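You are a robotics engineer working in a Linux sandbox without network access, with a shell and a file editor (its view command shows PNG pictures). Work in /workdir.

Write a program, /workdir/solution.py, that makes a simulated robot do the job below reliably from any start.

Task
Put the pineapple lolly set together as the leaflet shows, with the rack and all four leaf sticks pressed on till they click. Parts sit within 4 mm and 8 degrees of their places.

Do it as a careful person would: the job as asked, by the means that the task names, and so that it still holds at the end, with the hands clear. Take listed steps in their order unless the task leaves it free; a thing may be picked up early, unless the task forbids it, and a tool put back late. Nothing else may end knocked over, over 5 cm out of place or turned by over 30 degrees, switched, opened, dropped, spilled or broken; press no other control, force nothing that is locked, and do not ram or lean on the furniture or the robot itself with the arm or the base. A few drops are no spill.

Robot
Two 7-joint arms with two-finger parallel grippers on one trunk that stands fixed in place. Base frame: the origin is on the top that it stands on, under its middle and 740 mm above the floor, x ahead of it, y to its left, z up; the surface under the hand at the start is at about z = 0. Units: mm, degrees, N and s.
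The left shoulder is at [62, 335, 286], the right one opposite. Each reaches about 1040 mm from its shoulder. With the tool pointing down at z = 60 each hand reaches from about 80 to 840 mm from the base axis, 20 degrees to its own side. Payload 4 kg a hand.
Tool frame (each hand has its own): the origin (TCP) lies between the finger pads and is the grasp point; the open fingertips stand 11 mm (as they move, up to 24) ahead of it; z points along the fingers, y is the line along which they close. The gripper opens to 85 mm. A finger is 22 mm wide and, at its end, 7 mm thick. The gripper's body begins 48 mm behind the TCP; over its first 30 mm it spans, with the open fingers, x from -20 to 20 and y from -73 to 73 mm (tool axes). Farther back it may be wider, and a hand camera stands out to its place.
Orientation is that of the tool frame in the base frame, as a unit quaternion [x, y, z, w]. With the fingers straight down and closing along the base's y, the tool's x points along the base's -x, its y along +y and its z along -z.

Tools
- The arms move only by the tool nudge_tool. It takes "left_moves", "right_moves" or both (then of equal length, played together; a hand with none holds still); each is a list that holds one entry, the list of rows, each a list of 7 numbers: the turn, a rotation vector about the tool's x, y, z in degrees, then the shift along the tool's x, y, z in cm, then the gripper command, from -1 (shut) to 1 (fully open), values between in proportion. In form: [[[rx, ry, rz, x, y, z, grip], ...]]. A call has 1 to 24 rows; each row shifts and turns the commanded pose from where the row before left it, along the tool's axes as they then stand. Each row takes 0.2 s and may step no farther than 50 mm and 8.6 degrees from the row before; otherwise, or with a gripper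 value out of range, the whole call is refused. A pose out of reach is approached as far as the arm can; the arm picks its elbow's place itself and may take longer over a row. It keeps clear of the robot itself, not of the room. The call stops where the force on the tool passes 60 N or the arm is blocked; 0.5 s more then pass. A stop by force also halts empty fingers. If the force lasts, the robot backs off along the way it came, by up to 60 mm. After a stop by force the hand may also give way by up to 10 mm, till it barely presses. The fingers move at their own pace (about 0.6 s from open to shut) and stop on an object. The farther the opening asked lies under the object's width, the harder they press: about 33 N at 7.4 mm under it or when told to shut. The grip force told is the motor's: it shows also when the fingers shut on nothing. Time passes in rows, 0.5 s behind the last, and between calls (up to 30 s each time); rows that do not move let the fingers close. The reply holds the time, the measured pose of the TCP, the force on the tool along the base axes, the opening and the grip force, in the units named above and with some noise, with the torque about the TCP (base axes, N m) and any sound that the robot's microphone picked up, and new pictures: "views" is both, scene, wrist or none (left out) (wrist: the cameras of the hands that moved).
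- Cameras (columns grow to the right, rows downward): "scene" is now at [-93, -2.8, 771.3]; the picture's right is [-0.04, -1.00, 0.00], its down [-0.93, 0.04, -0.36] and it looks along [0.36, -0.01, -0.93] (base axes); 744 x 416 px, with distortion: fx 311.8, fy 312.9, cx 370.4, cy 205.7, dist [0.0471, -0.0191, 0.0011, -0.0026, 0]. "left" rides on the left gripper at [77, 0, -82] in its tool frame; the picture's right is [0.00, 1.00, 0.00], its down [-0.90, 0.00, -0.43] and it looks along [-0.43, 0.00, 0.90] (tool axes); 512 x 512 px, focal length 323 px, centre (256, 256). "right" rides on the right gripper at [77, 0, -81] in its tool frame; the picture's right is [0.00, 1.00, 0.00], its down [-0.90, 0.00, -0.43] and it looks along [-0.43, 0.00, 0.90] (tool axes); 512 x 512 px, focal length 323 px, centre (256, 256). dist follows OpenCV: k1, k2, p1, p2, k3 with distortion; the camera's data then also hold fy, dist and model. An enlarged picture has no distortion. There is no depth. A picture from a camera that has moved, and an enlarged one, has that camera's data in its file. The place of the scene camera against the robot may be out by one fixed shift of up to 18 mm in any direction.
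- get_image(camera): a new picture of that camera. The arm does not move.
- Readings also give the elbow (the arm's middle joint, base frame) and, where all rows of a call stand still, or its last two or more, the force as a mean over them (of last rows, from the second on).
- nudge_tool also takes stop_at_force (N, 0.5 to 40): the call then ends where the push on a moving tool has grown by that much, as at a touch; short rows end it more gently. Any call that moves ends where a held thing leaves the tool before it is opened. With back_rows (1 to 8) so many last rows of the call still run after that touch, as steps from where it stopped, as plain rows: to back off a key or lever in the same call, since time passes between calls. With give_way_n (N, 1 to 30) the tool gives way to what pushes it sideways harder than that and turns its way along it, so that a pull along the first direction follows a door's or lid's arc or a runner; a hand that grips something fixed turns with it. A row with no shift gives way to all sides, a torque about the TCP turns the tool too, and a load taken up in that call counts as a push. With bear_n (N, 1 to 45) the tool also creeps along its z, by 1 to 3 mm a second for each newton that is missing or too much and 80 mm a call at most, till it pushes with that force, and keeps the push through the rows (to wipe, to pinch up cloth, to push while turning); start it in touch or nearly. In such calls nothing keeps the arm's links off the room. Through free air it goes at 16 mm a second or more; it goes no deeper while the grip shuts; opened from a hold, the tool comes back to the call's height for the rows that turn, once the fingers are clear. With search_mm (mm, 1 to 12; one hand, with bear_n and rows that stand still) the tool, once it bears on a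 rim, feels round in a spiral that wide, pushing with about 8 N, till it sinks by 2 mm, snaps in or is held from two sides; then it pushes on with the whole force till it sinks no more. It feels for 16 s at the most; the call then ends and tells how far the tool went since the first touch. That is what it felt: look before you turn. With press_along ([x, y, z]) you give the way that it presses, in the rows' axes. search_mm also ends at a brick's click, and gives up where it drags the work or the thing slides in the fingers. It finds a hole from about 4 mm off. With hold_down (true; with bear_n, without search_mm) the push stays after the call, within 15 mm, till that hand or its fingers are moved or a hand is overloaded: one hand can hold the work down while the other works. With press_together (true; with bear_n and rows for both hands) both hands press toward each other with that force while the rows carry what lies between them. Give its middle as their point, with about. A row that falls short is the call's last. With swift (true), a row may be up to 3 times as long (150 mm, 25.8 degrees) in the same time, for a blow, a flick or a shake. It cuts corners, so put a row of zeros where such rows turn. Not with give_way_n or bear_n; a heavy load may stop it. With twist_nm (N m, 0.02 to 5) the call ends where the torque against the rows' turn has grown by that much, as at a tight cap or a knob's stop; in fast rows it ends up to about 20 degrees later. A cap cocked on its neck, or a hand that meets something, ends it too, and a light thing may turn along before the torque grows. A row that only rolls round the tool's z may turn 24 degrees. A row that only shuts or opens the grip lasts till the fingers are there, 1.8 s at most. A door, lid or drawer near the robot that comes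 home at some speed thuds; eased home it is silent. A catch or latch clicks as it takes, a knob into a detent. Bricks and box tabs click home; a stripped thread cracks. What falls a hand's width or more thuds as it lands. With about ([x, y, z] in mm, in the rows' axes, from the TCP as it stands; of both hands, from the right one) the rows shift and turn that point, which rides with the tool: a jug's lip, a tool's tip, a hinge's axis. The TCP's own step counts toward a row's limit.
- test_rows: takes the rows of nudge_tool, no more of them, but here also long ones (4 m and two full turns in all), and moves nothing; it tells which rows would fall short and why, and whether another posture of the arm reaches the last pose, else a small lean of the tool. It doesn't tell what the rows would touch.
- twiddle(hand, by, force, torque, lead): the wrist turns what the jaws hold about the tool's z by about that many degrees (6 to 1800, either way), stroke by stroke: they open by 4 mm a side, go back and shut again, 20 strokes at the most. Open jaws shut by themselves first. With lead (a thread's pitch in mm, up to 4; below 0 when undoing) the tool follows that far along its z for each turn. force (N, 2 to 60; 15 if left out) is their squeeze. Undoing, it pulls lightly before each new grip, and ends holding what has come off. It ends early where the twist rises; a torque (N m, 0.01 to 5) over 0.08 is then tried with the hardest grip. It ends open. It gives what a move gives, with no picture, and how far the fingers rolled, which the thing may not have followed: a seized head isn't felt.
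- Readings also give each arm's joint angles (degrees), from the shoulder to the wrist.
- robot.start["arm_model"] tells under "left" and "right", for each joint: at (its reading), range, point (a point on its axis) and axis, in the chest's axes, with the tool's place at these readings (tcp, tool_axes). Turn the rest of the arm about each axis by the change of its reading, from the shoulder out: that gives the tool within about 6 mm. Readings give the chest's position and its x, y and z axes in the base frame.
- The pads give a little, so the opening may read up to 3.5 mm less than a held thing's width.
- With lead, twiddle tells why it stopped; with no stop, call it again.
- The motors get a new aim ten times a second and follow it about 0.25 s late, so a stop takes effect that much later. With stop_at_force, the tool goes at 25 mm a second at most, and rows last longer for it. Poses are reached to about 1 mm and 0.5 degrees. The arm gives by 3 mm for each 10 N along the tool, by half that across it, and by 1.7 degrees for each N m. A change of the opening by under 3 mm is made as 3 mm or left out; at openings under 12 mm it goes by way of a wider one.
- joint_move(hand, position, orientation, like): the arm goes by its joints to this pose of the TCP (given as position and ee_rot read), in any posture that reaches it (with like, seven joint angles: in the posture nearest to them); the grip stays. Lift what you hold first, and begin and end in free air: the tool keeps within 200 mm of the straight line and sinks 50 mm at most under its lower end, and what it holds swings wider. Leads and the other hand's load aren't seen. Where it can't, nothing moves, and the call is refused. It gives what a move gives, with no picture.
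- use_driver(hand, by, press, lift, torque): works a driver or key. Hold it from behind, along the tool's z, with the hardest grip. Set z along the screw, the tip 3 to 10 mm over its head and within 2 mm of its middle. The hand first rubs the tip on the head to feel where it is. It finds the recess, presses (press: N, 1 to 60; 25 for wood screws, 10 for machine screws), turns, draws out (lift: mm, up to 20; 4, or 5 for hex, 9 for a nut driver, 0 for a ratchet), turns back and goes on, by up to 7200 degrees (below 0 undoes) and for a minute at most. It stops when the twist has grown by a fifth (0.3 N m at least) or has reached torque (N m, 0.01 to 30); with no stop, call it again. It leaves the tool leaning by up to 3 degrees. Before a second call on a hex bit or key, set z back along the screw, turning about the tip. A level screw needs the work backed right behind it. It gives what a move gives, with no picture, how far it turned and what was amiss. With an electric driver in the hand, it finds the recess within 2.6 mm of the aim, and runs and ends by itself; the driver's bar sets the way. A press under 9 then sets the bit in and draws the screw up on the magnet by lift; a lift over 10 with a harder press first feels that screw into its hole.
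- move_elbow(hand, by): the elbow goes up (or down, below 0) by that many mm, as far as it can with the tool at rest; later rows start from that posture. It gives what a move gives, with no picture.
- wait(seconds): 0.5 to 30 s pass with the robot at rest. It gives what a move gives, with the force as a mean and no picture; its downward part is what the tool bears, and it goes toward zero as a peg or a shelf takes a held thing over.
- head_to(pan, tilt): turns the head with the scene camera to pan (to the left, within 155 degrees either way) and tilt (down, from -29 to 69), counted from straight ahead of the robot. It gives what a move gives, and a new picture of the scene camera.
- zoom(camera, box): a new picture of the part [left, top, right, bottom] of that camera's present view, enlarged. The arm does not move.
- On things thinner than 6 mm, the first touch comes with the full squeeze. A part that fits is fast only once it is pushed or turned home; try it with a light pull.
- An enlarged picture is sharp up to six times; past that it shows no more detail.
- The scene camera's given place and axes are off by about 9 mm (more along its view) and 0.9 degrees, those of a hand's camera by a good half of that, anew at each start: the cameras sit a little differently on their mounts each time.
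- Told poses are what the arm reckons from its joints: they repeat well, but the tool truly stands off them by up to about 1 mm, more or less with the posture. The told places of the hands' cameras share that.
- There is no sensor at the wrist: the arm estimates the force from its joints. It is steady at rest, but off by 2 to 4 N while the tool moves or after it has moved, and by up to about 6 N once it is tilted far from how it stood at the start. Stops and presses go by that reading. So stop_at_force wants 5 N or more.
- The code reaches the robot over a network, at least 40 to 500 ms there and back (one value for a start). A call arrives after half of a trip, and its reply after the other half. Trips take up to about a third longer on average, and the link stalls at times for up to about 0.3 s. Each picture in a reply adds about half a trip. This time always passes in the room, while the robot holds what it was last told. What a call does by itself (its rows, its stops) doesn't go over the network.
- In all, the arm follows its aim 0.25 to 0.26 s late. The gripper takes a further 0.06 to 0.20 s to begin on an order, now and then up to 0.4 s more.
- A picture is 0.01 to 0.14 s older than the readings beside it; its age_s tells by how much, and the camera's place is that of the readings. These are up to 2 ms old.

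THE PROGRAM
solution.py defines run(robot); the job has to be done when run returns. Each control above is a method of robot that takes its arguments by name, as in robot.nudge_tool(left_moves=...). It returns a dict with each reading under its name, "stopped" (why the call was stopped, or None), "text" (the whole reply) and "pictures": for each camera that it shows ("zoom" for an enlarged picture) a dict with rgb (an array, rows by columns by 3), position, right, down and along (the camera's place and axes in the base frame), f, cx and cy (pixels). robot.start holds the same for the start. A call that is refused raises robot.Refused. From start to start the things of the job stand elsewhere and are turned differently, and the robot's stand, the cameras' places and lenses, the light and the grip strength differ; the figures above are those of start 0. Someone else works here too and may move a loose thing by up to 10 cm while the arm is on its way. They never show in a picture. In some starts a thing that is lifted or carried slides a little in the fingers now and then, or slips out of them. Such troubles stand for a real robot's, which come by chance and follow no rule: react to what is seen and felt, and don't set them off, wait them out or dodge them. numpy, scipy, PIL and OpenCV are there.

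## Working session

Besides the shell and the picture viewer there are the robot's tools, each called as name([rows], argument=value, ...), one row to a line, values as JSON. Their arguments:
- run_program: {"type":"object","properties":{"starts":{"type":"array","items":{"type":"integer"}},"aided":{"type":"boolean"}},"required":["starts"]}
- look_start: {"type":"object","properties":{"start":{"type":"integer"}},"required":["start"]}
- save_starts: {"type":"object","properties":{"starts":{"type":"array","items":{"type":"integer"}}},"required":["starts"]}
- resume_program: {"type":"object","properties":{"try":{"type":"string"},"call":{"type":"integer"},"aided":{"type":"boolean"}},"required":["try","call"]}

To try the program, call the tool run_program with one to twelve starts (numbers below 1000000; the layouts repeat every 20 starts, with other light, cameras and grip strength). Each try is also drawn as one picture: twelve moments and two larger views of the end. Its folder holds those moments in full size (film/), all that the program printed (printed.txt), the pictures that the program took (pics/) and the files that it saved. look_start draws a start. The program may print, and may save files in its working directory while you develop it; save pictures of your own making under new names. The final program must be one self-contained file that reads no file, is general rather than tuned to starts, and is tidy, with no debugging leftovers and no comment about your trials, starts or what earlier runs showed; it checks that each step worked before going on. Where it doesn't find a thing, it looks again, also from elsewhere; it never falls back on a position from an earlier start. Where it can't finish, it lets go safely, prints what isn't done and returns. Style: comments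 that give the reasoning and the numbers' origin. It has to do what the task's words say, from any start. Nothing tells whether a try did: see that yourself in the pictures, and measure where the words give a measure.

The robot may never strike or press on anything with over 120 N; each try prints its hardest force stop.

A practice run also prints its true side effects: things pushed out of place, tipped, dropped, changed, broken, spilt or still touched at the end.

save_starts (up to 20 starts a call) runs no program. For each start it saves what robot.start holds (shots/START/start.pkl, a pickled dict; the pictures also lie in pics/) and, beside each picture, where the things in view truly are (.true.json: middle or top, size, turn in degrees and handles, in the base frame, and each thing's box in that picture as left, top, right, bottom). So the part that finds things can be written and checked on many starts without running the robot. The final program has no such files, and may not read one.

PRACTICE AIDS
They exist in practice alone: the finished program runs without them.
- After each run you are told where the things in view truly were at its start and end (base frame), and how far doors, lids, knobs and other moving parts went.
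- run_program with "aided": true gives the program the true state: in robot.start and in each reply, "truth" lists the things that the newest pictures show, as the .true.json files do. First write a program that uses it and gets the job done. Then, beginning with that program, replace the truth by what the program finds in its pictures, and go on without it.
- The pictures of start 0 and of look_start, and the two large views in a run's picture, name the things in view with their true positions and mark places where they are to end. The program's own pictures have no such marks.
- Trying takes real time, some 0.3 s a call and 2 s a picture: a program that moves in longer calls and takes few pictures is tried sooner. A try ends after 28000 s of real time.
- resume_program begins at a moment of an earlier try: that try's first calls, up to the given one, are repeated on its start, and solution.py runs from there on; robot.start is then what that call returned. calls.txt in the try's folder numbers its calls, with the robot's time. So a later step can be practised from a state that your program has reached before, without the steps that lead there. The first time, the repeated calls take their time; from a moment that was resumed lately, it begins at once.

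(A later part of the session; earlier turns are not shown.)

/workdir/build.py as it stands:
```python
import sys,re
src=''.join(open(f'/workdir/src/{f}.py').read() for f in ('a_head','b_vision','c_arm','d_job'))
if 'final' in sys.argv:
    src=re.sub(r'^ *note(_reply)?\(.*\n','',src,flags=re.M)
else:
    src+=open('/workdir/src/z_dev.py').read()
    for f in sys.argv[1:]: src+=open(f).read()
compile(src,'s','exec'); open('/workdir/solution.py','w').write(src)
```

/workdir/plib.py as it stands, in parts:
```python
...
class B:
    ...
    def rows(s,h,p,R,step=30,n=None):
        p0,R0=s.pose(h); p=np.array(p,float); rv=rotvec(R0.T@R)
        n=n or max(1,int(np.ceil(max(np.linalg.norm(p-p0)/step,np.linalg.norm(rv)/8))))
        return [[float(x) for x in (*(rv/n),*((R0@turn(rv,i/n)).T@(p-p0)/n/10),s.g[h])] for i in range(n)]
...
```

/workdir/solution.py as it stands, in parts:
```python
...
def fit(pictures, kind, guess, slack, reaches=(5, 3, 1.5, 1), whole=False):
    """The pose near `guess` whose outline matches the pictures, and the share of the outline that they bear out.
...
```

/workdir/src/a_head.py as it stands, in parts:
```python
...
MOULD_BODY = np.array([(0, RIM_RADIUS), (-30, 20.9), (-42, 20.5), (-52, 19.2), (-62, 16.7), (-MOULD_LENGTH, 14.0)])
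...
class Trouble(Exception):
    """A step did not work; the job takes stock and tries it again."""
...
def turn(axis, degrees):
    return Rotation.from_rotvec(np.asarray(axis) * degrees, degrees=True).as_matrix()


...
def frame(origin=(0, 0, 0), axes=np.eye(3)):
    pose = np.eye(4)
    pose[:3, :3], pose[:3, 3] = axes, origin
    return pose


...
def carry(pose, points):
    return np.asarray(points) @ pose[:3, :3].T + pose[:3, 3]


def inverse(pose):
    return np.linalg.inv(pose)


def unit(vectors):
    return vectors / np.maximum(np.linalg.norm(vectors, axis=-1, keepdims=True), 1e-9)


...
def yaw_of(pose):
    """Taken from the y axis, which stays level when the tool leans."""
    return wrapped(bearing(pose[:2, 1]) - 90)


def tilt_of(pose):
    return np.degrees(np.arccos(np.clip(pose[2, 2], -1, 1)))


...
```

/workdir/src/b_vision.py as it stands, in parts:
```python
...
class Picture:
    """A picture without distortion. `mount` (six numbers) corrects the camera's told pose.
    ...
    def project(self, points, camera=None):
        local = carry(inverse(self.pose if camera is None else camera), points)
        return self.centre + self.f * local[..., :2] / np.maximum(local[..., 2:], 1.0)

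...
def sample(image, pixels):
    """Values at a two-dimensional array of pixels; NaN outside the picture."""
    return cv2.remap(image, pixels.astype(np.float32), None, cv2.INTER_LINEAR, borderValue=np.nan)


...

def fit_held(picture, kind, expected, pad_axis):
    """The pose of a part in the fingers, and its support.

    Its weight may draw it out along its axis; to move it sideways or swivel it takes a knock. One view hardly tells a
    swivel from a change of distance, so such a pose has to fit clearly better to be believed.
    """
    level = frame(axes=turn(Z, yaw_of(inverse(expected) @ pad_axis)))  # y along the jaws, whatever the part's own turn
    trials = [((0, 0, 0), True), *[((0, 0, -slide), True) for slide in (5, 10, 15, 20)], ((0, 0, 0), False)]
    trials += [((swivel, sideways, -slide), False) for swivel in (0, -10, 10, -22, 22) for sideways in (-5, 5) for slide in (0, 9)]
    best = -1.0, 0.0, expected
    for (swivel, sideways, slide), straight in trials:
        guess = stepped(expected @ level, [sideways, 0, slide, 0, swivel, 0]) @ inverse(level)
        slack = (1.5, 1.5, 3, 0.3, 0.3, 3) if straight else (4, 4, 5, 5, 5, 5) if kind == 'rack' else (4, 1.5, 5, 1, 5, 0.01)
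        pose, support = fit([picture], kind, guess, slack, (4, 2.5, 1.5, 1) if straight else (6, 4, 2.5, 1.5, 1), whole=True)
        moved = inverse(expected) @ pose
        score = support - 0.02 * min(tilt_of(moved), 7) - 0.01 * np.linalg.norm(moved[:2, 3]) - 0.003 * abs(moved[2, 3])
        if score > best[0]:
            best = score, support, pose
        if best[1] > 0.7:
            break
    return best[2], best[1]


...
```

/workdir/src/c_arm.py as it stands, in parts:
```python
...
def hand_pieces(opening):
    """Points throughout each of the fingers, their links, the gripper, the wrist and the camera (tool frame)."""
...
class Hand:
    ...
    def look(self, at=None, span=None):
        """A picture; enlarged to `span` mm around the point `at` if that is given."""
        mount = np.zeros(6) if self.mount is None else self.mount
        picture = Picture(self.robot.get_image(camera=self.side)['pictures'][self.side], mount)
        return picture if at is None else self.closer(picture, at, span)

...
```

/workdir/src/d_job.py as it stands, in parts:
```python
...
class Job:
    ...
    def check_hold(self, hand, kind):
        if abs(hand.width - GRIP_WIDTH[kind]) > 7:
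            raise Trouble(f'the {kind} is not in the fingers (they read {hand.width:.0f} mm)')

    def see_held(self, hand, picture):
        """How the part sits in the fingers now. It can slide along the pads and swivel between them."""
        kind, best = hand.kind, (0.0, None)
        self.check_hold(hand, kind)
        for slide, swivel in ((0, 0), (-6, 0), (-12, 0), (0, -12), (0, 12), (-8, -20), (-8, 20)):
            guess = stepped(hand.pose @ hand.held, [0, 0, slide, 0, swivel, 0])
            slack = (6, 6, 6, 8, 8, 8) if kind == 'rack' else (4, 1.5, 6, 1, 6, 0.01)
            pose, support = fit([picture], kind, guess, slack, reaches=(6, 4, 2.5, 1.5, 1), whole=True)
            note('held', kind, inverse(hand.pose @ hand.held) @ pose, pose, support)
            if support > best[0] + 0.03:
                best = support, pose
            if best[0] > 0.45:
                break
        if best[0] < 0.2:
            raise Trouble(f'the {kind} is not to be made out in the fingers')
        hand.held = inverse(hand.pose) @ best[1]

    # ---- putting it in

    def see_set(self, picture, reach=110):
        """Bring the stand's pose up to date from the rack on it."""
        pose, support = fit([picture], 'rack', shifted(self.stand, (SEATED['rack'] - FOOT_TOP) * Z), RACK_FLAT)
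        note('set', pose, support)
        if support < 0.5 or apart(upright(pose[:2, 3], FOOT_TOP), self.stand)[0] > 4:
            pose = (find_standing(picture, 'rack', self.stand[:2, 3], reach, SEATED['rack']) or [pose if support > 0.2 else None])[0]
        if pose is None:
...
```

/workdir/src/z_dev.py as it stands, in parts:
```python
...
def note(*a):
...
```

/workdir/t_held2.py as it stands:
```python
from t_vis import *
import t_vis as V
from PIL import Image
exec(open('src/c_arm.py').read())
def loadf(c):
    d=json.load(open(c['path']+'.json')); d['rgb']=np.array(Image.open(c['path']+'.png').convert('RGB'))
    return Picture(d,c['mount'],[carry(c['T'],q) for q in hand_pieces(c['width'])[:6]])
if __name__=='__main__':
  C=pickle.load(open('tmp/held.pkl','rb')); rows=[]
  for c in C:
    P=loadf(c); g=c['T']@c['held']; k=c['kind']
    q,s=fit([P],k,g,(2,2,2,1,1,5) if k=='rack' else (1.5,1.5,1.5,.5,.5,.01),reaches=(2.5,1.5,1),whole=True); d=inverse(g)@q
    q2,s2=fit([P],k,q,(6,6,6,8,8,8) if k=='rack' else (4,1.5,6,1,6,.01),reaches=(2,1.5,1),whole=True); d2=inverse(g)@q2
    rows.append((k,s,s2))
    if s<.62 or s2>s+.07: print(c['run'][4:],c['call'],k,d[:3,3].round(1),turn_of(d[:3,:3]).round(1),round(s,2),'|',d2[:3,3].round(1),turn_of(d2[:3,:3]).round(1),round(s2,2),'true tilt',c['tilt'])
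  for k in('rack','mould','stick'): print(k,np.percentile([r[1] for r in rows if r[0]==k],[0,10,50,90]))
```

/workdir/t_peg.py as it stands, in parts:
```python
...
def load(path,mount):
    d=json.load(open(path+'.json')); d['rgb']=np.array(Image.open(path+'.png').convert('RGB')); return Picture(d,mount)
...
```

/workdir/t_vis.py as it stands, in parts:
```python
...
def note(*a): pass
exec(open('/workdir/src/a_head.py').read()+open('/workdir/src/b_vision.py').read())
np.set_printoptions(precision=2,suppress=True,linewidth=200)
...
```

View /workdir/tmp/hov.jpg

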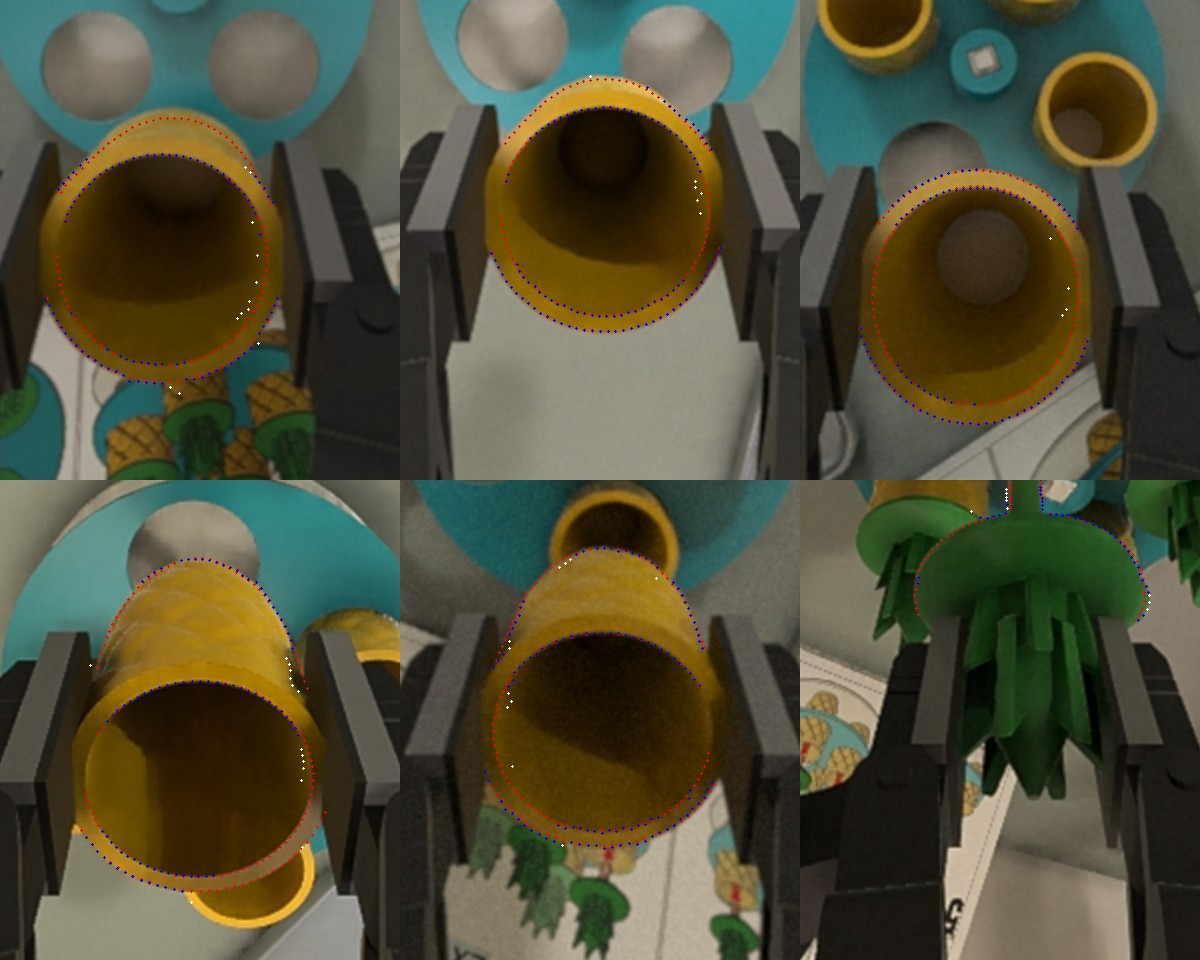

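```bash
cd /workdir && python3 -c "
import json,glob
for t in json.load(open(glob.glob('shots/9/**/*scene*.true.json',recursive=True)[0]))[:20] if isinstance(json.load(open(glob.glob('shots/9/**/*scene*.true.json',recursive=True)[0])),list) else json.load(open(glob.glob('shots/9/**/*scene*.true.json',recursive=True)[0])).items(): print(str(t)[:200])
" | head -20; cat > tmp/prof.py <<'E'
import sys; sys.path.insert(0,'/workdir')
from t_held2 import *
C=pickle.load(open('tmp/held.pkl','rb')); rows=[]
for c in C:
    if c['kind']!='mould' or c['tilt']>0: continue
    P=loadf(c); g=c['T']@c['held']; g=frame(g[:3,3],turn(Z,yaw_of(g)))
    q,s=fit([P],'mould',g,(4,4,4,.01,.01,.01),reaches=(5,3,1.5,1),whole=True)
    q,s=fit([P],'mould',q,(4,4,4,.01,.01,.01),reaches=(1.5,1),whole=False)
    eye=carry(inverse(q),P.eye); u=unit(eye*[1,1,0]); R=np.linalg.norm(eye[:2])
    # the near wall: sample rays toward points at z=-40 at radius r
    rs=np.arange(0,30,.1); pts=carry(q,rs[:,None]*u+[0,0,-45]); prof=sample(P.mask['mould'],P.project(pts)[None])[0]
    lv=sample(P.level['mould'],P.project(pts)[None])[0]; d=np.nan_to_num(gaussian_filter1d(lv,5,order=1)); 
    slope=lambda r:(R-r)/(eye[2]+45)
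    model=max((r0-slope(20)*(z+45)) for z,r0 in MOULD_BODY)
    w=abs(rs-model)<5; r=rs[w][d[w].argmin()] if w.any() else np.nan
    rows.append((round(np.degrees(np.arctan(slope(r))),1),round(r,1),round(model,1),round(s,2),c['run'][9:],c['call']))
for r in sorted(rows): print(*r,end=' | ')
E
python3 tmp/prof.py
```

```text
('time_s', 0.0)
('things', [{'name': 'lolly stand', 'centre': [274.0, 7.0, 35.0], 'size': [152.0, 152.0, 70.0], 'yaw': -94.0, 'tilt': 0, 'foot_top_z': [0.0, 70.0], 'box': [400, 163, 455, 214]}, {'name': 'lolly mould'
-6.9 26.4 24.5 0.63 3 81 | -6.4 25.9 24.2 0.67 8 114 | -1.5 22.3 21.5 0.53 13 117 | -0.1 21.5 20.8 0.55 4 116 | 0.1 21.4 20.7 0.9 10 63 | 0.5 21.6 20.6 0.79 14 66 | 0.8 20.7 20.6 0.76 14 63 | 1.9 24.4 20.3 0.75 6 66 | 3.3 21.0 20.3 0.75 6 63 | 5.1 21.3 20.2 0.79 3 65 | 5.2 21.2 20.2 0.66 4 66 | 5.6 20.9 20.2 0.73 14 113 | 5.8 21.4 20.2 0.74 10 79 | 5.9 21.3 20.2 0.77 8 97 | 6.2 21.3 20.1 0.59 13 62 | 7.0 20.9 20.1 0.65 13 98 | 8.2 20.8 20.2 0.78 13 101 | 9.8 21.3 20.5 0.74 6 79 | 10.5 21.5 20.6 0.64 5 62 | 11.6 22.0 20.7 0.66 4 82 | 11.9 22.2 20.8 0.8 14 97 | 12.2 22.3 20.8 0.61 4 100 | 12.5 22.0 20.8 0.72 8 79 | 14.2 22.6 21.3 0.75 10 126 | 21.3 27.1 26.0 0.77 5 124 | 21.7 26.2 26.0 0.82 3 115 | 21.9 25.9 26.1 0.76 3 99 | 21.9 26.3 26.2 0.77 5 95 | 21.9 26.3 26.2 0.89 6 97 | 23.2 27.4 27.2 0.6 10 110 | 
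```

```bash
cd /workdir && python3 -c "
import json,glob
for t in json.load(open(glob.glob('shots/9/**/*scene*.true.json',recursive=True)[0]))['things']: print(t['name'],t['size'],t['centre'],t['foot_top_z'])
" ; sed -i 's/^MOULD_BODY = .*/MOULD_BODY = np.array([(0, RIM_RADIUS), (-30, 21.3), (-42, 21.3), (-52, 20.4), (-62, 18.2), (-MOULD_LENGTH, 15.0)])/' src/a_head.py; OMP_NUM_THREADS=1 python3 t_held3.py
```

```text
lolly stand [152.0, 152.0, 70.0] [274.0, 7.0, 35.0] [0.0, 70.0]
lolly mould [42.0, 42.0, 72.0] [178.0, 267.0, 40.0] [4.0, 76.0]
lolly mould [42.0, 42.0, 72.0] [174.0, 177.0, 40.0] [4.0, 76.0]
lolly mould [42.0, 42.0, 72.0] [180.0, -177.0, 40.0] [4.0, 76.0]
lolly mould [42.0, 42.0, 72.0] [179.0, -267.0, 40.0] [4.0, 76.0]
lolly rack [150.0, 150.0, 24.0] [308.0, 217.0, 16.0] [4.0, 28.0]
leaf stick [46.0, 46.0, 95.0] [360.0, -163.0, 56.0] [8.0, 103.0]
leaf stick [46.0, 46.0, 95.0] [359.0, -283.0, 56.0] [8.0, 103.0]
leaf stick [46.0, 46.0, 95.0] [282.0, -163.0, 56.0] [8.0, 103.0]
leaf stick [46.0, 46.0, 95.0] [281.0, -283.0, 56.0] [8.0, 103.0]
leaflet [420.0, 193.0, 265.0] [536.0, -10.0, 133.0] [0.0, 265.0]
baking tray [210.0, 280.0, 58.0] [270.0, -222.0, 29.0] [0.0, 58.0]
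start13 62 mould [ 0.4  0.2 -3. ] [ 0.2 -9.2  0. ] 0.72 0.0 0.45
start13 78 mould [ 4.5  0.1 -2.4] [-0.   0.3 -0.1] 0.51 4.0 0.87
start13 81 mould [ 5.7  0.  -4.8] [-0.7 -0.9 -0.1] 0.55 4.0 0.88
start13 83 mould [ 3.8  0.2 -1. ] [-0.   3.8  0. ] 0.61 1.0 0.91
start13 114 mould [ 0.9  0.7 -1.1] [ 0.  0. -0.] 0.59 3.0 0.85
start14 180 stick [0.9 1.1 0.5] [ 0.2 -0.   0.1] 0.45 1.0 0.94
start14 182 stick [1.7 1.  0.8] [ 0.6 -2.4  0. ] 0.55 2.0 0.84
start14 186 stick [1.2 1.  0.4] [ 0.2  0.  -0.2] 0.48 0.0 0.94
start14 201 stick [0.6 0.9 0.5] [ 0.1 -0.  -0.1] 0.43 1.0 1.0
start14 205 stick [ 1.8  1.2 -0.9] [ 0.1  0.  -0. ] 0.43 2.0 0.86
start14 222 stick [0.9 0.7 1.6] [ 0.4 -3.6  0. ] 0.62 1.0 0.98
start14 224 stick [0.1 0.5 1.2] [-0.1  0.  -0.1] 0.59 6.0 0.88
start14 226 stick [0.8 0.8 1.2] [ 0.1  0.  -0.1] 0.5 2.0 0.94
start14 228 stick [ 1.8  1.2 -0. ] [ 0.2 -0.  -0.1] 0.51 1.0 0.89
start14 243 stick [1.2 0.9 0.5] [ 0.2 -0.  -0.2] 0.51 1.0 0.85
start14 247 stick [1.5 0.1 0.6] [ 0.1  0.  -0. ] 0.48 2.0 0.85
start14 249 stick [ 1.8  1.  -0.1] [ 0. -0. -0.] 0.55 1.0 0.83
start4 35 rack [0.1 0.1 0.2] [-0.1  0.  -3.9] 0.9 0.0 0.04
start4 37 rack [0.1 0.3 0.1] [-0.1  0.1 -3.9] 0.91 0.0 0.04
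start6 116 mould [ 4.  -1.2  3.6] [0.1 4.5 0. ] 0.55 1.0 1.03
rack [0.89 0.9  0.93 0.94] time [0.03 0.04 0.05]
  recov 1.0 [0. 0. 0.] [0. 0. 0.]
  recov 0.94 [0.  0.1 0.8] [0.   0.68 3.3 ]
mould [0.51 0.61 0.75 0.85] time [0.03 0.94 1.03]
  recov 1.0 [0.1 0.3 0.6] [0.1 0.2 0.4]
  recov 0.54 [0.2  4.38 7.8 ] [ 0.85 12.35 18.  ]
stick [0.43 0.55 0.85 0.99] time [0.03 0.89 1.07]
  recov 0.99 [0.3  1.08 2.8 ] [0.1 0.3 4.1]
  recov 0.59 [ 0.5   3.94 10.4 ] [ 1.    7.66 19.7 ]
```

```bash
cd /workdir && python3 - <<'E'
p='src/b_vision.py'; s=open(p).read()
s=s.replace("support - 0.02 * min(tilt_of(moved), 7)","support - 0.03 * min(tilt_of(moved), 7)")
s=s.replace("def fit_held(picture, kind, expected, pad_axis):","def fit_held(picture, kind, expected, tool):").replace("inverse(expected) @ pad_axis","inverse(expected) @ tool")
open(p,'w').write(s)
p='src/c_arm.py'; s=open(p).read()
s=s.replace("""        picture = Picture(self.robot.get_image(camera=self.side)['pictures'][self.side], mount)
""","""        fingers = [carry(self.pose, piece) for piece in hand_pieces(self.width)[:6]]
        picture = Picture(self.robot.get_image(camera=self.side)['pictures'][self.side], mount, fingers)
""")
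open(p,'w').write(s)
p='src/d_job.py'; s=open(p).read()
a=s.index("        kind, best = hand.kind, (0.0, None)"); b=s.index("    # ---- putting it in")
s=s[:a]+'''        self.check_hold(hand, hand.kind)
        pose, support = fit_held(picture, hand.kind, hand.pose @ hand.held, hand.pose)
        note('held', hand.kind, inverse(hand.pose @ hand.held) @ pose, pose, support)
        if support < 0.25:
            raise Trouble(f'the {hand.kind} is not to be made out in the fingers')
        hand.held = inverse(hand.pose) @ pose

'''+s[b:]
open(p,'w').write(s)
E
OMP_NUM_THREADS=1 python3 t_held3.py | grep -v "^start14"; python3 build.py
```

```text
start13 62 mould [-0.1  0.4 -0.1] [-0.  -0.1 -0.2] 0.57 0.0 0.91
start13 78 mould [ 4.5  0.1 -2.4] [-0.   0.3 -0.1] 0.51 4.0 0.97
start13 81 mould [ 4.9  0.1 -3.5] [-0.   0.3  0.1] 0.52 4.0 1.04
start13 83 mould [ 5.   0.  -3.6] [-0.   0.3 -0.1] 0.55 1.0 0.89
start13 114 mould [ 0.9  0.7 -1.1] [ 0.  0. -0.] 0.59 3.0 0.97
start4 35 rack [0.1 0.1 0.2] [-0.1  0.  -3.9] 0.9 0.0 0.03
start4 37 rack [0.1 0.3 0.1] [-0.1  0.1 -3.9] 0.91 0.0 0.03
start4 119 mould [-0.   1.3  0.7] [ 0.   0.3 -0. ] 0.59 1.0 0.94
start6 116 mould [ 4.  -1.2  3.6] [0.1 4.5 0. ] 0.55 1.0 0.93
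rack [0.89 0.9  0.93 0.94] time [0.03 0.03 0.05]
  recov 1.0 [0. 0. 0.] [0. 0. 0.]
  recov 0.94 [0.  0.1 0.8] [0.   0.68 3.3 ]
mould [0.51 0.6  0.75 0.85] time [0.03 0.97 1.04]
  recov 1.0 [0.1 0.3 0.6] [0.1 0.2 0.4]
  recov 0.35 [1.35 7.42 9.1 ] [ 5.35 15.19 19.1 ]
stick [0.43 0.51 0.85 0.99] time [0.03 0.91 1.03]
  recov 1.0 [0.3 1.  2.8] [0.1  0.28 1.4 ]
  recov 0.51 [0.8  4.92 7.7 ] [ 1.9   9.64 19.6 ]
```

run_program(starts=[14,7,11,12,15,16,17,18,19,22,23,25], aided=true)

```text
start 14: the program ran to its end; ended at 359 s after 204 calls; force stops 0; side effects: none; picture: runs/019_start14/film.png
truly, at the start (base frame, mm): lolly stand middle [203.0, 37.0, 35.0], turned 12.0 degrees; lolly mould middle [175.0, 296.0, 40.0], turned -88.0 degrees; lolly mould middle [178.0, 206.0, 40.0], turned -88.0 degrees; lolly mould middle [183.0, -140.0, 40.0], turned -90.0 degrees; lolly mould middle [183.0, -230.0, 40.0], turned -90.0 degrees; lolly rack middle [309.0, 254.0, 16.0], turned -73.0 degrees; leaf stick middle [363.0, -125.0, 56.0], turned -90.0 degrees; leaf stick middle [363.0, -245.0, 56.0], turned -90.0 degrees; leaf stick middle [285.0, -125.0, 56.0], turned -90.0 degrees; leaf stick middle [285.0, -245.0, 56.0], turned -90.0 degrees; leaflet middle [538.0, 28.0, 133.0], turned -92.0 degrees; baking tray middle [267.0, 253.0, 6.0], turned -88.0 degrees; baking tray middle [273.0, -185.0, 29.0], turned -90.0 degrees
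truly, at the end (base frame, mm): lolly stand middle [203.0, 37.0, 35.0], turned 12.0 degrees; lolly mould middle [229.0, 75.0, 45.0], turned -81.0 degrees; lolly mould middle [164.0, 61.0, 45.0], turned -109.0 degrees; lolly mould middle [242.0, 12.0, 45.0], turned -102.0 degrees; lolly mould middle [179.0, 0.0, 45.0], turned -49.0 degrees; lolly rack middle [203.0, 37.0, 56.0], turned -78.0 degrees; leaf stick middle [164.0, 61.0, 73.0], turned -109.0 degrees; leaf stick middle [179.0, 0.0, 73.0], turned -22.0 degrees; leaf stick middle [229.0, 75.0, 73.0], turned -65.0 degrees; leaf stick middle [242.0, 12.0, 73.0], turned -20.0 degrees; baking tray middle [274.0, -184.0, 29.0], turned -90.0 degrees; baking tray middle [267.0, 253.0, 6.0], turned -88.0 degrees; leaflet middle [538.0, 28.0, 133.0], turned -92.0 degrees
#108 trouble the mould is not where it was seen
#203 done True [stick stick stick stick]
real 174 s cpu 6

start 7: the program ran to its end; ended at 298 s after 186 calls; force stops 0; side effects: none; picture: runs/019_start7/film.png
truly, at the start (base frame, mm): lolly stand middle [269.0, -23.0, 35.0], turned -90.0 degrees; lolly mould middle [177.0, 250.0, 40.0], turned -91.0 degrees; lolly mould middle [176.0, 160.0, 40.0], turned -91.0 degrees; lolly mould middle [183.0, -190.0, 40.0], turned -90.0 degrees; lolly mould middle [183.0, -280.0, 40.0], turned -90.0 degrees; lolly rack middle [308.0, 202.0, 16.0], turned -76.0 degrees; leaf stick middle [363.0, -175.0, 56.0], turned -90.0 degrees; leaf stick middle [363.0, -295.0, 56.0], turned -90.0 degrees; leaf stick middle [285.0, -175.0, 56.0], turned -90.0 degrees; leaf stick middle [285.0, -295.0, 56.0], turned -90.0 degrees; leaflet middle [526.0, 85.0, 133.0], turned -91.0 degrees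; baking tray middle [266.0, 203.0, 6.0], turned -91.0 degrees; baking tray middle [273.0, -235.0, 29.0], turned -90.0 degrees
truly, at the end (base frame, mm): lolly stand middle [269.0, -23.0, 35.0], turned -90.0 degrees; lolly mould middle [301.0, 11.0, 45.0], turned -79.0 degrees; lolly mould middle [237.0, 11.0, 45.0], turned -95.0 degrees; lolly mould middle [302.0, -55.0, 45.0], turned -106.0 degrees; lolly mould middle [237.0, -55.0, 45.0], turned -41.0 degrees; lolly rack middle [269.0, -23.0, 56.0], turned -90.0 degrees; leaf stick middle [237.0, 11.0, 73.0], turned -55.0 degrees; leaf stick middle [237.0, -55.0, 73.0], turned -39.0 degrees; leaf stick middle [301.0, 11.0, 73.0], turned -56.0 degrees; leaf stick middle [302.0, -55.0, 73.0], turned -7.0 degrees; baking tray middle [273.0, -234.0, 29.0], turned -90.0 degrees; baking tray middle [266.0, 203.0, 6.0], turned -91.0 degrees; leaflet middle [526.0, 85.0, 133.0], turned -91.0 degrees
#185 done True [stick stick stick stick]
real 149 s cpu 5

start 11: the program ran to its end; ended at 291 s after 201 calls; force stops 0; side effects: none; picture: runs/019_start11/film.png
truly, at the start (base frame, mm): lolly stand middle [222.0, 26.0, 35.0], turned -97.0 degrees; lolly mould middle [223.0, 292.0, 40.0], turned -88.0 degrees; lolly mould middle [226.0, 202.0, 40.0], turned -88.0 degrees; lolly mould middle [233.0, -140.0, 40.0], turned -90.0 degrees; lolly mould middle [233.0, -230.0, 40.0], turned -90.0 degrees; lolly rack middle [357.0, 251.0, 16.0], turned -73.0 degrees; leaf stick middle [413.0, -125.0, 56.0], turned -90.0 degrees; leaf stick middle [413.0, -245.0, 56.0], turned -90.0 degrees; leaf stick middle [335.0, -125.0, 56.0], turned -90.0 degrees; leaf stick middle [335.0, -245.0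, 56.0], turned -90.0 degrees; leaflet middle [573.0, 35.0, 133.0], turned -90.0 degrees; baking tray middle [315.0, 250.0, 6.0], turned -88.0 degrees; baking tray middle [323.0, -185.0, 29.0], turned -90.0 degrees
truly, at the end (base frame, mm): lolly stand middle [222.0, 26.0, 35.0], turned -97.0 degrees; lolly mould middle [194.0, 63.0, 45.0], turned -124.0 degrees; lolly mould middle [259.0, 54.0, 45.0], turned -113.0 degrees; lolly mould middle [185.0, -1.0, 45.0], turned -70.0 degrees; lolly mould middle [250.0, -10.0, 45.0], turned -106.0 degrees; lolly rack middle [222.0, 26.0, 56.0], turned -97.0 degrees; leaf stick middle [259.0, 54.0, 73.0], turned -58.0 degrees; leaf stick middle [250.0, -10.0, 73.0], turned -45.0 degrees; leaf stick middle [194.0, 63.0, 73.0], turned -98.0 degrees; leaf stick middle [185.0, -1.0, 73.0], turned -6.0 degrees; baking tray middle [323.0, -186.0, 29.0], turned -90.0 degrees; baking tray middle [315.0, 250.0, 6.0], turned -88.0 degrees
#75 trouble the mould is not where it was seen
#200 done True [stick stick stick stick]
real 152 s cpu 5

start 12: the program ran to its end; ended at 344 s after 190 calls; force stops 0; side effects: none; picture: runs/019_start12/film.png
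truly, at the start (base frame, mm): lolly stand middle [282.0, -18.0, 35.0], turned 111.0 degrees; lolly mould middle [183.0, 250.0, 40.0], turned -90.0 degrees; lolly mould middle [183.0, 160.0, 40.0], turned -90.0 degrees; lolly mould middle [183.0, -190.0, 40.0], turned -90.0 degrees; lolly mould middle [183.0, -280.0, 40.0], turned -90.0 degrees; lolly rack middle [315.0, 205.0, 16.0], turned -75.0 degrees; leaf stick middle [363.0, -175.0, 56.0], turned -90.0 degrees; leaf stick middle [363.0, -295.0, 56.0], turned -90.0 degrees; leaf stick middle [285.0, -175.0, 56.0], turned -90.0 degrees; leaf stick middle [285.0, -295.0, 56.0], turned -90.0 degrees; leaflet middle [533.0, 65.0, 133.0], turned -87.0 degrees; baking tray middle [273.0, -235.0, 29.0], turned -90.0 degrees; baking tray middle [273.0, 205.0, 6.0], turned -90.0 degrees
truly, at the end (base frame, mm): lolly stand middle [283.0, -18.0, 35.0], turned 112.0 degrees; lolly mould middle [300.0, 25.0, 45.0], turned -63.0 degrees; lolly mould middle [239.0, 0.0, 45.0], turned -96.0 degrees; lolly mould middle [325.0, -35.0, 45.0], turned -91.0 degrees; lolly mould middle [264.0, -60.0, 45.0], turned -60.0 degrees; lolly rack middle [283.0, -18.0, 56.0], turned -68.0 degrees; leaf stick middle [300.0, 25.0, 73.0], turned -62.0 degrees; leaf stick middle [325.0, -35.0, 73.0], turned -47.0 degrees; leaf stick middle [239.0, 0.0, 73.0], turned -48.0 degrees; leaf stick middle [264.0, -60.0, 73.0], turned -1.0 degrees; baking tray middle [273.0, -234.0, 29.0], turned -90.0 degrees; baking tray middle [273.0, 205.0, 6.0], turned -90.0 degrees; leaflet middle [533.0, 65.0, 133.0], turned -87.0 degrees
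#189 done True [stick stick stick stick]
real 165 s cpu 5

start 15: the program ran to its end; ended at 330 s after 210 calls; force stops 0; side effects: none; picture: runs/019_start15/film.png
truly, at the start (base frame, mm): lolly stand middle [282.0, -21.0, 35.0], turned -71.0 degrees; lolly mould middle [183.0, 250.0, 40.0], turned -90.0 degrees; lolly mould middle [183.0, 160.0, 40.0], turned -90.0 degrees; lolly mould middle [179.0, -206.0, 40.0], turned -88.0 degrees; lolly mould middle [181.0, -296.0, 40.0], turned -88.0 degrees; lolly rack middle [315.0, 205.0, 16.0], turned -75.0 degrees; leaf stick middle [358.0, -186.0, 56.0], turned -88.0 degrees; leaf stick middle [362.0, -306.0, 56.0], turned -88.0 degrees; leaf stick middle [280.0, -188.0, 56.0], turned -88.0 degrees; leaf stick middle [284.0, -308.0, 56.0], turned -88.0 degrees; leaflet middle [534.0, -5.0, 133.0], turned -90.0 degrees; baking tray middle [270.0, -249.0, 29.0], turned -88.0 degrees
truly, at the end (base frame, mm): lolly stand middle [282.0, -21.0, 35.0], turned -71.0 degrees; lolly mould middle [302.0, 21.0, 45.0], turned -62.0 degrees; lolly mould middle [240.0, 0.0, 45.0], turned -97.0 degrees; lolly mould middle [323.0, -40.0, 45.0], turned -80.0 degrees; lolly mould middle [263.0, -62.0, 45.0], turned -48.0 degrees; lolly rack middle [282.0, -21.0, 56.0], turned -71.0 degrees; leaf stick middle [302.0, 21.0, 73.0], turned -59.0 degrees; leaf stick middle [323.0, -40.0, 73.0], turned -44.0 degrees; leaf stick middle [240.0, 0.0, 73.0], turned -29.0 degrees; leaf stick middle [263.0, -62.0, 73.0], turned 5.0 degrees; baking tray middle [270.0, -249.0, 29.0], turned -88.0 degrees; baking tray middle [273.0, 205.0, 6.0], turned -90.0 degrees
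#209 done True [stick stick stick stick]
real 163 s cpu 5

start 16: the program ran to its end; ended at 303 s after 187 calls; force stops 0; side effects: none; picture: runs/019_start16/film.png
truly, at the start (base frame, mm): lolly stand middle [267.0, -18.0, 35.0], turned -93.0 degrees; lolly mould middle [175.0, 239.0, 40.0], turned -90.0 degrees; lolly mould middle [175.0, 149.0, 40.0], turned -90.0 degrees; lolly mould middle [183.0, -190.0, 40.0], turned -90.0 degrees; lolly mould middle [183.0, -280.0, 40.0], turned -90.0 degrees; lolly rack middle [307.0, 194.0, 16.0], turned -75.0 degrees; leaf stick middle [363.0, -175.0, 56.0], turned -90.0 degrees; leaf stick middle [363.0, -295.0, 56.0], turned -90.0 degrees; leaf stick middle [285.0, -175.0, 56.0], turned -90.0 degrees; leaf stick middle [285.0, -295.0, 56.0], turned -90.0 degrees; leaflet middle [528.0, -27.0, 133.0], turned -90.0 degrees; baking tray middle [273.0, -235.0, 29.0], turned -90.0 degrees
truly, at the end (base frame, mm): lolly stand middle [267.0, -18.0, 35.0], turned -93.0 degrees; lolly mould middle [237.0, 15.0, 45.0], turned -112.0 degrees; lolly mould middle [302.0, 13.0, 45.0], turned -69.0 degrees; lolly mould middle [234.0, -50.0, 45.0], turned -65.0 degrees; lolly mould middle [299.0, -53.0, 45.0], turned -95.0 degrees; lolly rack middle [267.0, -18.0, 56.0], turned -93.0 degrees; leaf stick middle [302.0, 13.0, 73.0], turned -63.0 degrees; leaf stick middle [299.0, -53.0, 73.0], turned -47.0 degrees; leaf stick middle [237.0, 15.0, 73.0], turned -47.0 degrees; leaf stick middle [234.0, -50.0, 73.0], turned 3.0 degrees; baking tray middle [273.0, -235.0, 29.0], turned -90.0 degrees; baking tray middle [265.0, 194.0, 6.0], turned -90.0 degrees; leaflet middle [528.0, -27.0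, 133.0], turned -90.0 degrees
#186 done True [stick stick stick stick]
real 148 s cpu 5

start 17: the program ran to its end; ended at 324 s after 188 calls; force stops 0; side effects: none; picture: runs/019_start17/film.png
truly, at the start (base frame, mm): lolly stand middle [266.0, -9.0, 35.0], turned 168.0 degrees; lolly mould middle [183.0, 250.0, 40.0], turned -90.0 degrees; lolly mould middle [183.0, 160.0, 40.0], turned -90.0 degrees; lolly mould middle [183.0, -190.0, 40.0], turned -90.0 degrees; lolly mould middle [183.0, -280.0, 40.0], turned -90.0 degrees; lolly rack middle [315.0, 205.0, 16.0], turned -75.0 degrees; leaf stick middle [363.0, -175.0, 56.0], turned -90.0 degrees; leaf stick middle [363.0, -295.0, 56.0], turned -90.0 degrees; leaf stick middle [285.0, -175.0, 56.0], turned -90.0 degrees; leaf stick middle [285.0, -295.0, 56.0], turned -90.0 degrees; leaflet middle [530.0, 34.0, 133.0], turned -89.0 degrees; baking tray middle [273.0, -235.0, 29.0], turned -90.0 degrees; baking tray middle [273.0, 205.0, 6.0], turned -90.0 degrees
truly, at the end (base frame, mm): lolly stand middle [265.0, -10.0, 35.0], turned 167.0 degrees; lolly mould middle [241.0, 30.0, 45.0], turned -115.0 degrees; lolly mould middle [304.0, 15.0, 45.0], turned -89.0 degrees; lolly mould middle [226.0, -34.0, 45.0], turned -84.0 degrees; lolly mould middle [290.0, -49.0, 45.0], turned -93.0 degrees; lolly rack middle [265.0, -10.0, 56.0], turned -103.0 degrees; leaf stick middle [304.0, 15.0, 73.0], turned -65.0 degrees; leaf stick middle [290.0, -49.0, 73.0], turned -46.0 degrees; leaf stick middle [241.0, 30.0, 73.0], turned -46.0 degrees; leaf stick middle [226.0, -34.0, 73.0], turned 6.0 degrees; baking tray middle [273.0, -235.0, 29.0], turned -90.0 degrees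; baking tray middle [273.0, 205.0, 6.0], turned -90.0 degrees; leaflet middle [530.0, 34.0, 133.0], turned -89.0 degrees
#187 done True [stick stick stick stick]
real 156 s cpu 5

start 18: the program ran to its end; ended at 330 s after 192 calls; force stops 0; side effects: none; picture: runs/019_start18/film.png
truly, at the start (base frame, mm): lolly stand middle [263.0, 2.0, 35.0], turned -176.0 degrees; lolly mould middle [174.0, 263.0, 40.0], turned -91.0 degrees; lolly mould middle [173.0, 173.0, 40.0], turned -91.0 degrees; lolly mould middle [177.0, -175.0, 40.0], turned -90.0 degrees; lolly mould middle [178.0, -265.0, 40.0], turned -90.0 degrees; lolly rack middle [306.0, 216.0, 16.0], turned -76.0 degrees; leaf stick middle [357.0, -158.0, 56.0], turned -90.0 degrees; leaf stick middle [358.0, -278.0, 56.0], turned -90.0 degrees; leaf stick middle [279.0, -159.0, 56.0], turned -90.0 degrees; leaf stick middle [280.0, -279.0, 56.0], turned -90.0 degrees; leaflet middle [521.0, -64.0, 133.0], turned -90.0 degrees; baking tray middle [267.0, -219.0, 29.0], turned -90.0 degrees
truly, at the end (base frame, mm): lolly stand middle [261.0, 1.0, 35.0], turned -176.0 degrees; lolly mould middle [291.0, 36.0, 45.0], turned -81.0 degrees; lolly mould middle [227.0, 32.0, 45.0], turned -96.0 degrees; lolly mould middle [295.0, -28.0, 45.0], turned -107.0 degrees; lolly mould middle [231.0, -33.0, 45.0], turned -44.0 degrees; lolly rack middle [261.0, 1.0, 56.0], turned -86.0 degrees; leaf stick middle [227.0, 32.0, 73.0], turned -54.0 degrees; leaf stick middle [231.0, -33.0, 73.0], turned -38.0 degrees; leaf stick middle [291.0, 36.0, 73.0], turned -55.0 degrees; leaf stick middle [295.0, -28.0, 73.0], turned -6.0 degrees; baking tray middle [267.0, -219.0,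 29.0], turned -90.0 degrees; baking tray middle [264.0, 217.0, 6.0], turned -91.0 degrees; leaflet middle [521.0, -64.0, 133.0], turned -90.0 degrees
#191 done True [stick stick stick stick]
real 161 s cpu 5

start 19: the program ran to its end; ended at 309 s after 188 calls; force stops 0; side effects: none; picture: runs/019_start19/film.png
truly, at the start (base frame, mm): lolly stand middle [251.0, 84.0, 35.0], turned -82.0 degrees; lolly mould middle [183.0, 350.0, 40.0], turned -90.0 degrees; lolly mould middle [183.0, 260.0, 40.0], turned -90.0 degrees; lolly mould middle [183.0, -90.0, 40.0], turned -90.0 degrees; lolly mould middle [183.0, -180.0, 40.0], turned -90.0 degrees; lolly rack middle [315.0, 305.0, 16.0], turned -75.0 degrees; leaf stick middle [363.0, -75.0, 56.0], turned -90.0 degrees; leaf stick middle [363.0, -195.0, 56.0], turned -90.0 degrees; leaf stick middle [285.0, -75.0, 56.0], turned -90.0 degrees; leaf stick middle [285.0, -195.0, 56.0], turned -90.0 degrees; leaflet middle [537.0, 87.0, 133.0], turned -91.0 degrees; baking tray middle [273.0, 305.0, 6.0], turned -90.0 degrees; baking tray middle [273.0, -135.0, 29.0], turned -90.0 degrees
truly, at the end (base frame, mm): lolly stand middle [251.0, 84.0, 35.0], turned -82.0 degrees; lolly mould middle [280.0, 121.0, 45.0], turned -111.0 degrees; lolly mould middle [214.0, 112.0, 45.0], turned -114.0 degrees; lolly mould middle [288.0, 57.0, 45.0], turned -138.0 degrees; lolly mould middle [223.0, 46.0, 45.0], turned -69.0 degrees; lolly rack middle [251.0, 84.0, 56.0], turned -82.0 degrees; leaf stick middle [280.0, 121.0, 73.0], turned -66.0 degrees; leaf stick middle [288.0, 57.0, 73.0], turned -56.0 degrees; leaf stick middle [214.0, 112.0, 73.0], turned -68.0 degrees; leaf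 stick middle [223.0, 46.0, 73.0], turned -25.0 degrees; baking tray middle [273.0, 305.0, 6.0], turned -90.0 degrees; baking tray middle [273.0, -135.0, 29.0], turned -90.0 degrees
#187 done True [stick stick stick stick]
real 157 s cpu 5

start 22: the program ran to its end; ended at 274 s after 186 calls; force stops 0; side effects: none; picture: runs/019_start22/film.png
truly, at the start (base frame, mm): lolly stand middle [255.0, 34.0, 35.0], turned -20.0 degrees; lolly mould middle [233.0, 300.0, 40.0], turned -90.0 degrees; lolly mould middle [233.0, 210.0, 40.0], turned -90.0 degrees; lolly mould middle [224.0, -159.0, 40.0], turned -87.0 degrees; lolly mould middle [228.0, -249.0, 40.0], turned -87.0 degrees; lolly rack middle [365.0, 255.0, 16.0], turned -75.0 degrees; leaf stick middle [404.0, -136.0, 56.0], turned -87.0 degrees; leaf stick middle [409.0, -256.0, 56.0], turned -87.0 degrees; leaf stick middle [326.0, -139.0, 56.0], turned -87.0 degrees; leaf stick middle [331.0, -259.0, 56.0], turned -87.0 degrees; leaflet middle [579.0, 27.0, 133.0], turned -88.0 degrees; baking tray middle [316.0, -200.0, 29.0], turned -87.0 degrees; baking tray middle [323.0, 255.0, 6.0], turned -90.0 degrees
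truly, at the end (base frame, mm): lolly stand middle [255.0, 34.0, 35.0], turned -20.0 degrees; lolly mould middle [235.0, 75.0, 45.0], turned -134.0 degrees; lolly mould middle [297.0, 54.0, 45.0], turned -104.0 degrees; lolly mould middle [214.0, 14.0, 45.0], turned -67.0 degrees; lolly mould middle [274.0, -8.0, 45.0], turned -103.0 degrees; lolly rack middle [255.0, 34.0, 56.0], turned -110.0 degrees; leaf stick middle [235.0, 75.0, 73.0], turned -51.0 degrees; leaf stick middle [214.0, 14.0, 73.0], turned -19.0 degrees; leaf stick middle [297.0, 54.0, 73.0], turned -62.0 degrees; leaf stick middle [274.0, -8.0, 73.0], turned -32.0 degrees; baking tray middle [316.0, -200.0, 29.0], turned -88.0 degrees; baking tray middle [323.0, 255.0, 6.0], turned -90.0 degrees
#185 done True [stick stick stick stick]
real 138 s cpu 4

start 23: the program ran to its end; ended at 321 s after 204 calls; force stops 0; side effects: none; picture: runs/019_start23/film.png
truly, at the start (base frame, mm): lolly stand middle [255.0, 165.0, 35.0], turned -90.0 degrees; lolly mould middle [178.0, 418.0, 40.0], turned -90.0 degrees; lolly mould middle [178.0, 328.0, 40.0], turned -90.0 degrees; lolly mould middle [183.0, -40.0, 40.0], turned -90.0 degrees; lolly mould middle [183.0, -130.0, 40.0], turned -90.0 degrees; lolly rack middle [310.0, 373.0, 16.0], turned -75.0 degrees; leaf stick middle [363.0, -25.0, 56.0], turned -90.0 degrees; leaf stick middle [363.0, -145.0, 56.0], turned -90.0 degrees; leaf stick middle [285.0, -25.0, 56.0], turned -90.0 degrees; leaf stick middle [285.0, -145.0, 56.0], turned -90.0 degrees; leaflet middle [529.0, 135.0, 133.0], turned -91.0 degrees; baking tray middle [273.0, -85.0, 29.0], turned -90.0 degrees; baking tray middle [268.0, 373.0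, 6.0], turned -90.0 degrees
truly, at the end (base frame, mm): lolly stand middle [255.0, 166.0, 35.0], turned -90.0 degrees; lolly mould middle [222.0, 198.0, 45.0], turned -165.0 degrees; lolly mould middle [286.0, 199.0, 45.0], turned -118.0 degrees; lolly mould middle [222.0, 134.0, 45.0], turned -70.0 degrees; lolly mould middle [286.0, 134.0, 45.0], turned -147.0 degrees; lolly rack middle [255.0, 166.0, 56.0], turned -90.0 degrees; leaf stick middle [222.0, 198.0, 73.0], turned -63.0 degrees; leaf stick middle [222.0, 134.0, 73.0], turned -50.0 degrees; leaf stick middle [286.0, 199.0, 73.0], turned -78.0 degrees; leaf stick middle [286.0, 134.0, 73.0], turned -53.0 degrees; baking tray middle [268.0, 373.0, 6.0], turned -90.0 degrees; baking tray middle [273.0, -86.0, 29.0], turned -90.0 degrees
#24 trouble the rack is not where it was seen
#203 done True [stick stick stick stick]
real 163 s cpu 5

start 25: the program ran to its end; ended at 326 s after 198 calls; force stops 0; side effects: none; picture: runs/019_start25/film.png
truly, at the start (base frame, mm): lolly stand middle [392.0, 125.0, 35.0], turned -174.0 degrees; lolly mould middle [233.0, 400.0, 40.0], turned -90.0 degrees; lolly mould middle [233.0, 310.0, 40.0], turned -90.0 degrees; lolly mould middle [224.0, -54.0, 40.0], turned -88.0 degrees; lolly mould middle [227.0, -144.0, 40.0], turned -88.0 degrees; lolly rack middle [365.0, 355.0, 16.0], turned -75.0 degrees; leaf stick middle [403.0, -34.0, 56.0], turned -88.0 degrees; leaf stick middle [407.0, -153.0, 56.0], turned -88.0 degrees; leaf stick middle [325.0, -36.0, 56.0], turned -88.0 degrees; leaf stick middle [329.0, -156.0, 56.0], turned -88.0 degrees; leaflet middle [590.0, 46.0, 133.0], turned -90.0 degrees; baking tray middle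 [315.0, -96.0, 29.0], turned -88.0 degrees; baking tray middle [323.0, 355.0, 6.0], turned -90.0 degrees
truly, at the end (base frame, mm): lolly stand middle [393.0, 124.0, 35.0], turned -174.0 degrees; lolly mould middle [423.0, 160.0, 45.0], turned -137.0 degrees; lolly mould middle [358.0, 153.0, 45.0], turned -139.0 degrees; lolly mould middle [429.0, 95.0, 45.0], turned -131.0 degrees; lolly mould middle [364.0, 88.0, 45.0], turned -56.0 degrees; lolly rack middle [393.0, 124.0, 56.0], turned -84.0 degrees; leaf stick middle [423.0, 160.0, 73.0], turned -75.0 degrees; leaf stick middle [429.0, 95.0, 73.0], turned -67.0 degrees; leaf stick middle [358.0, 153.0, 73.0], turned -78.0 degrees; leaf stick middle [364.0, 88.0, 73.0], turned -67.0 degrees; baking tray middle [323.0, 355.0, 6.0], turned -90.0 degrees; baking tray middle [315.0, -95.0, 29.0], turned -88.0 degrees
#73 trouble the mould is not where it was seen
#197 done True [stick stick stick stick]
real 160 s cpu 5
```

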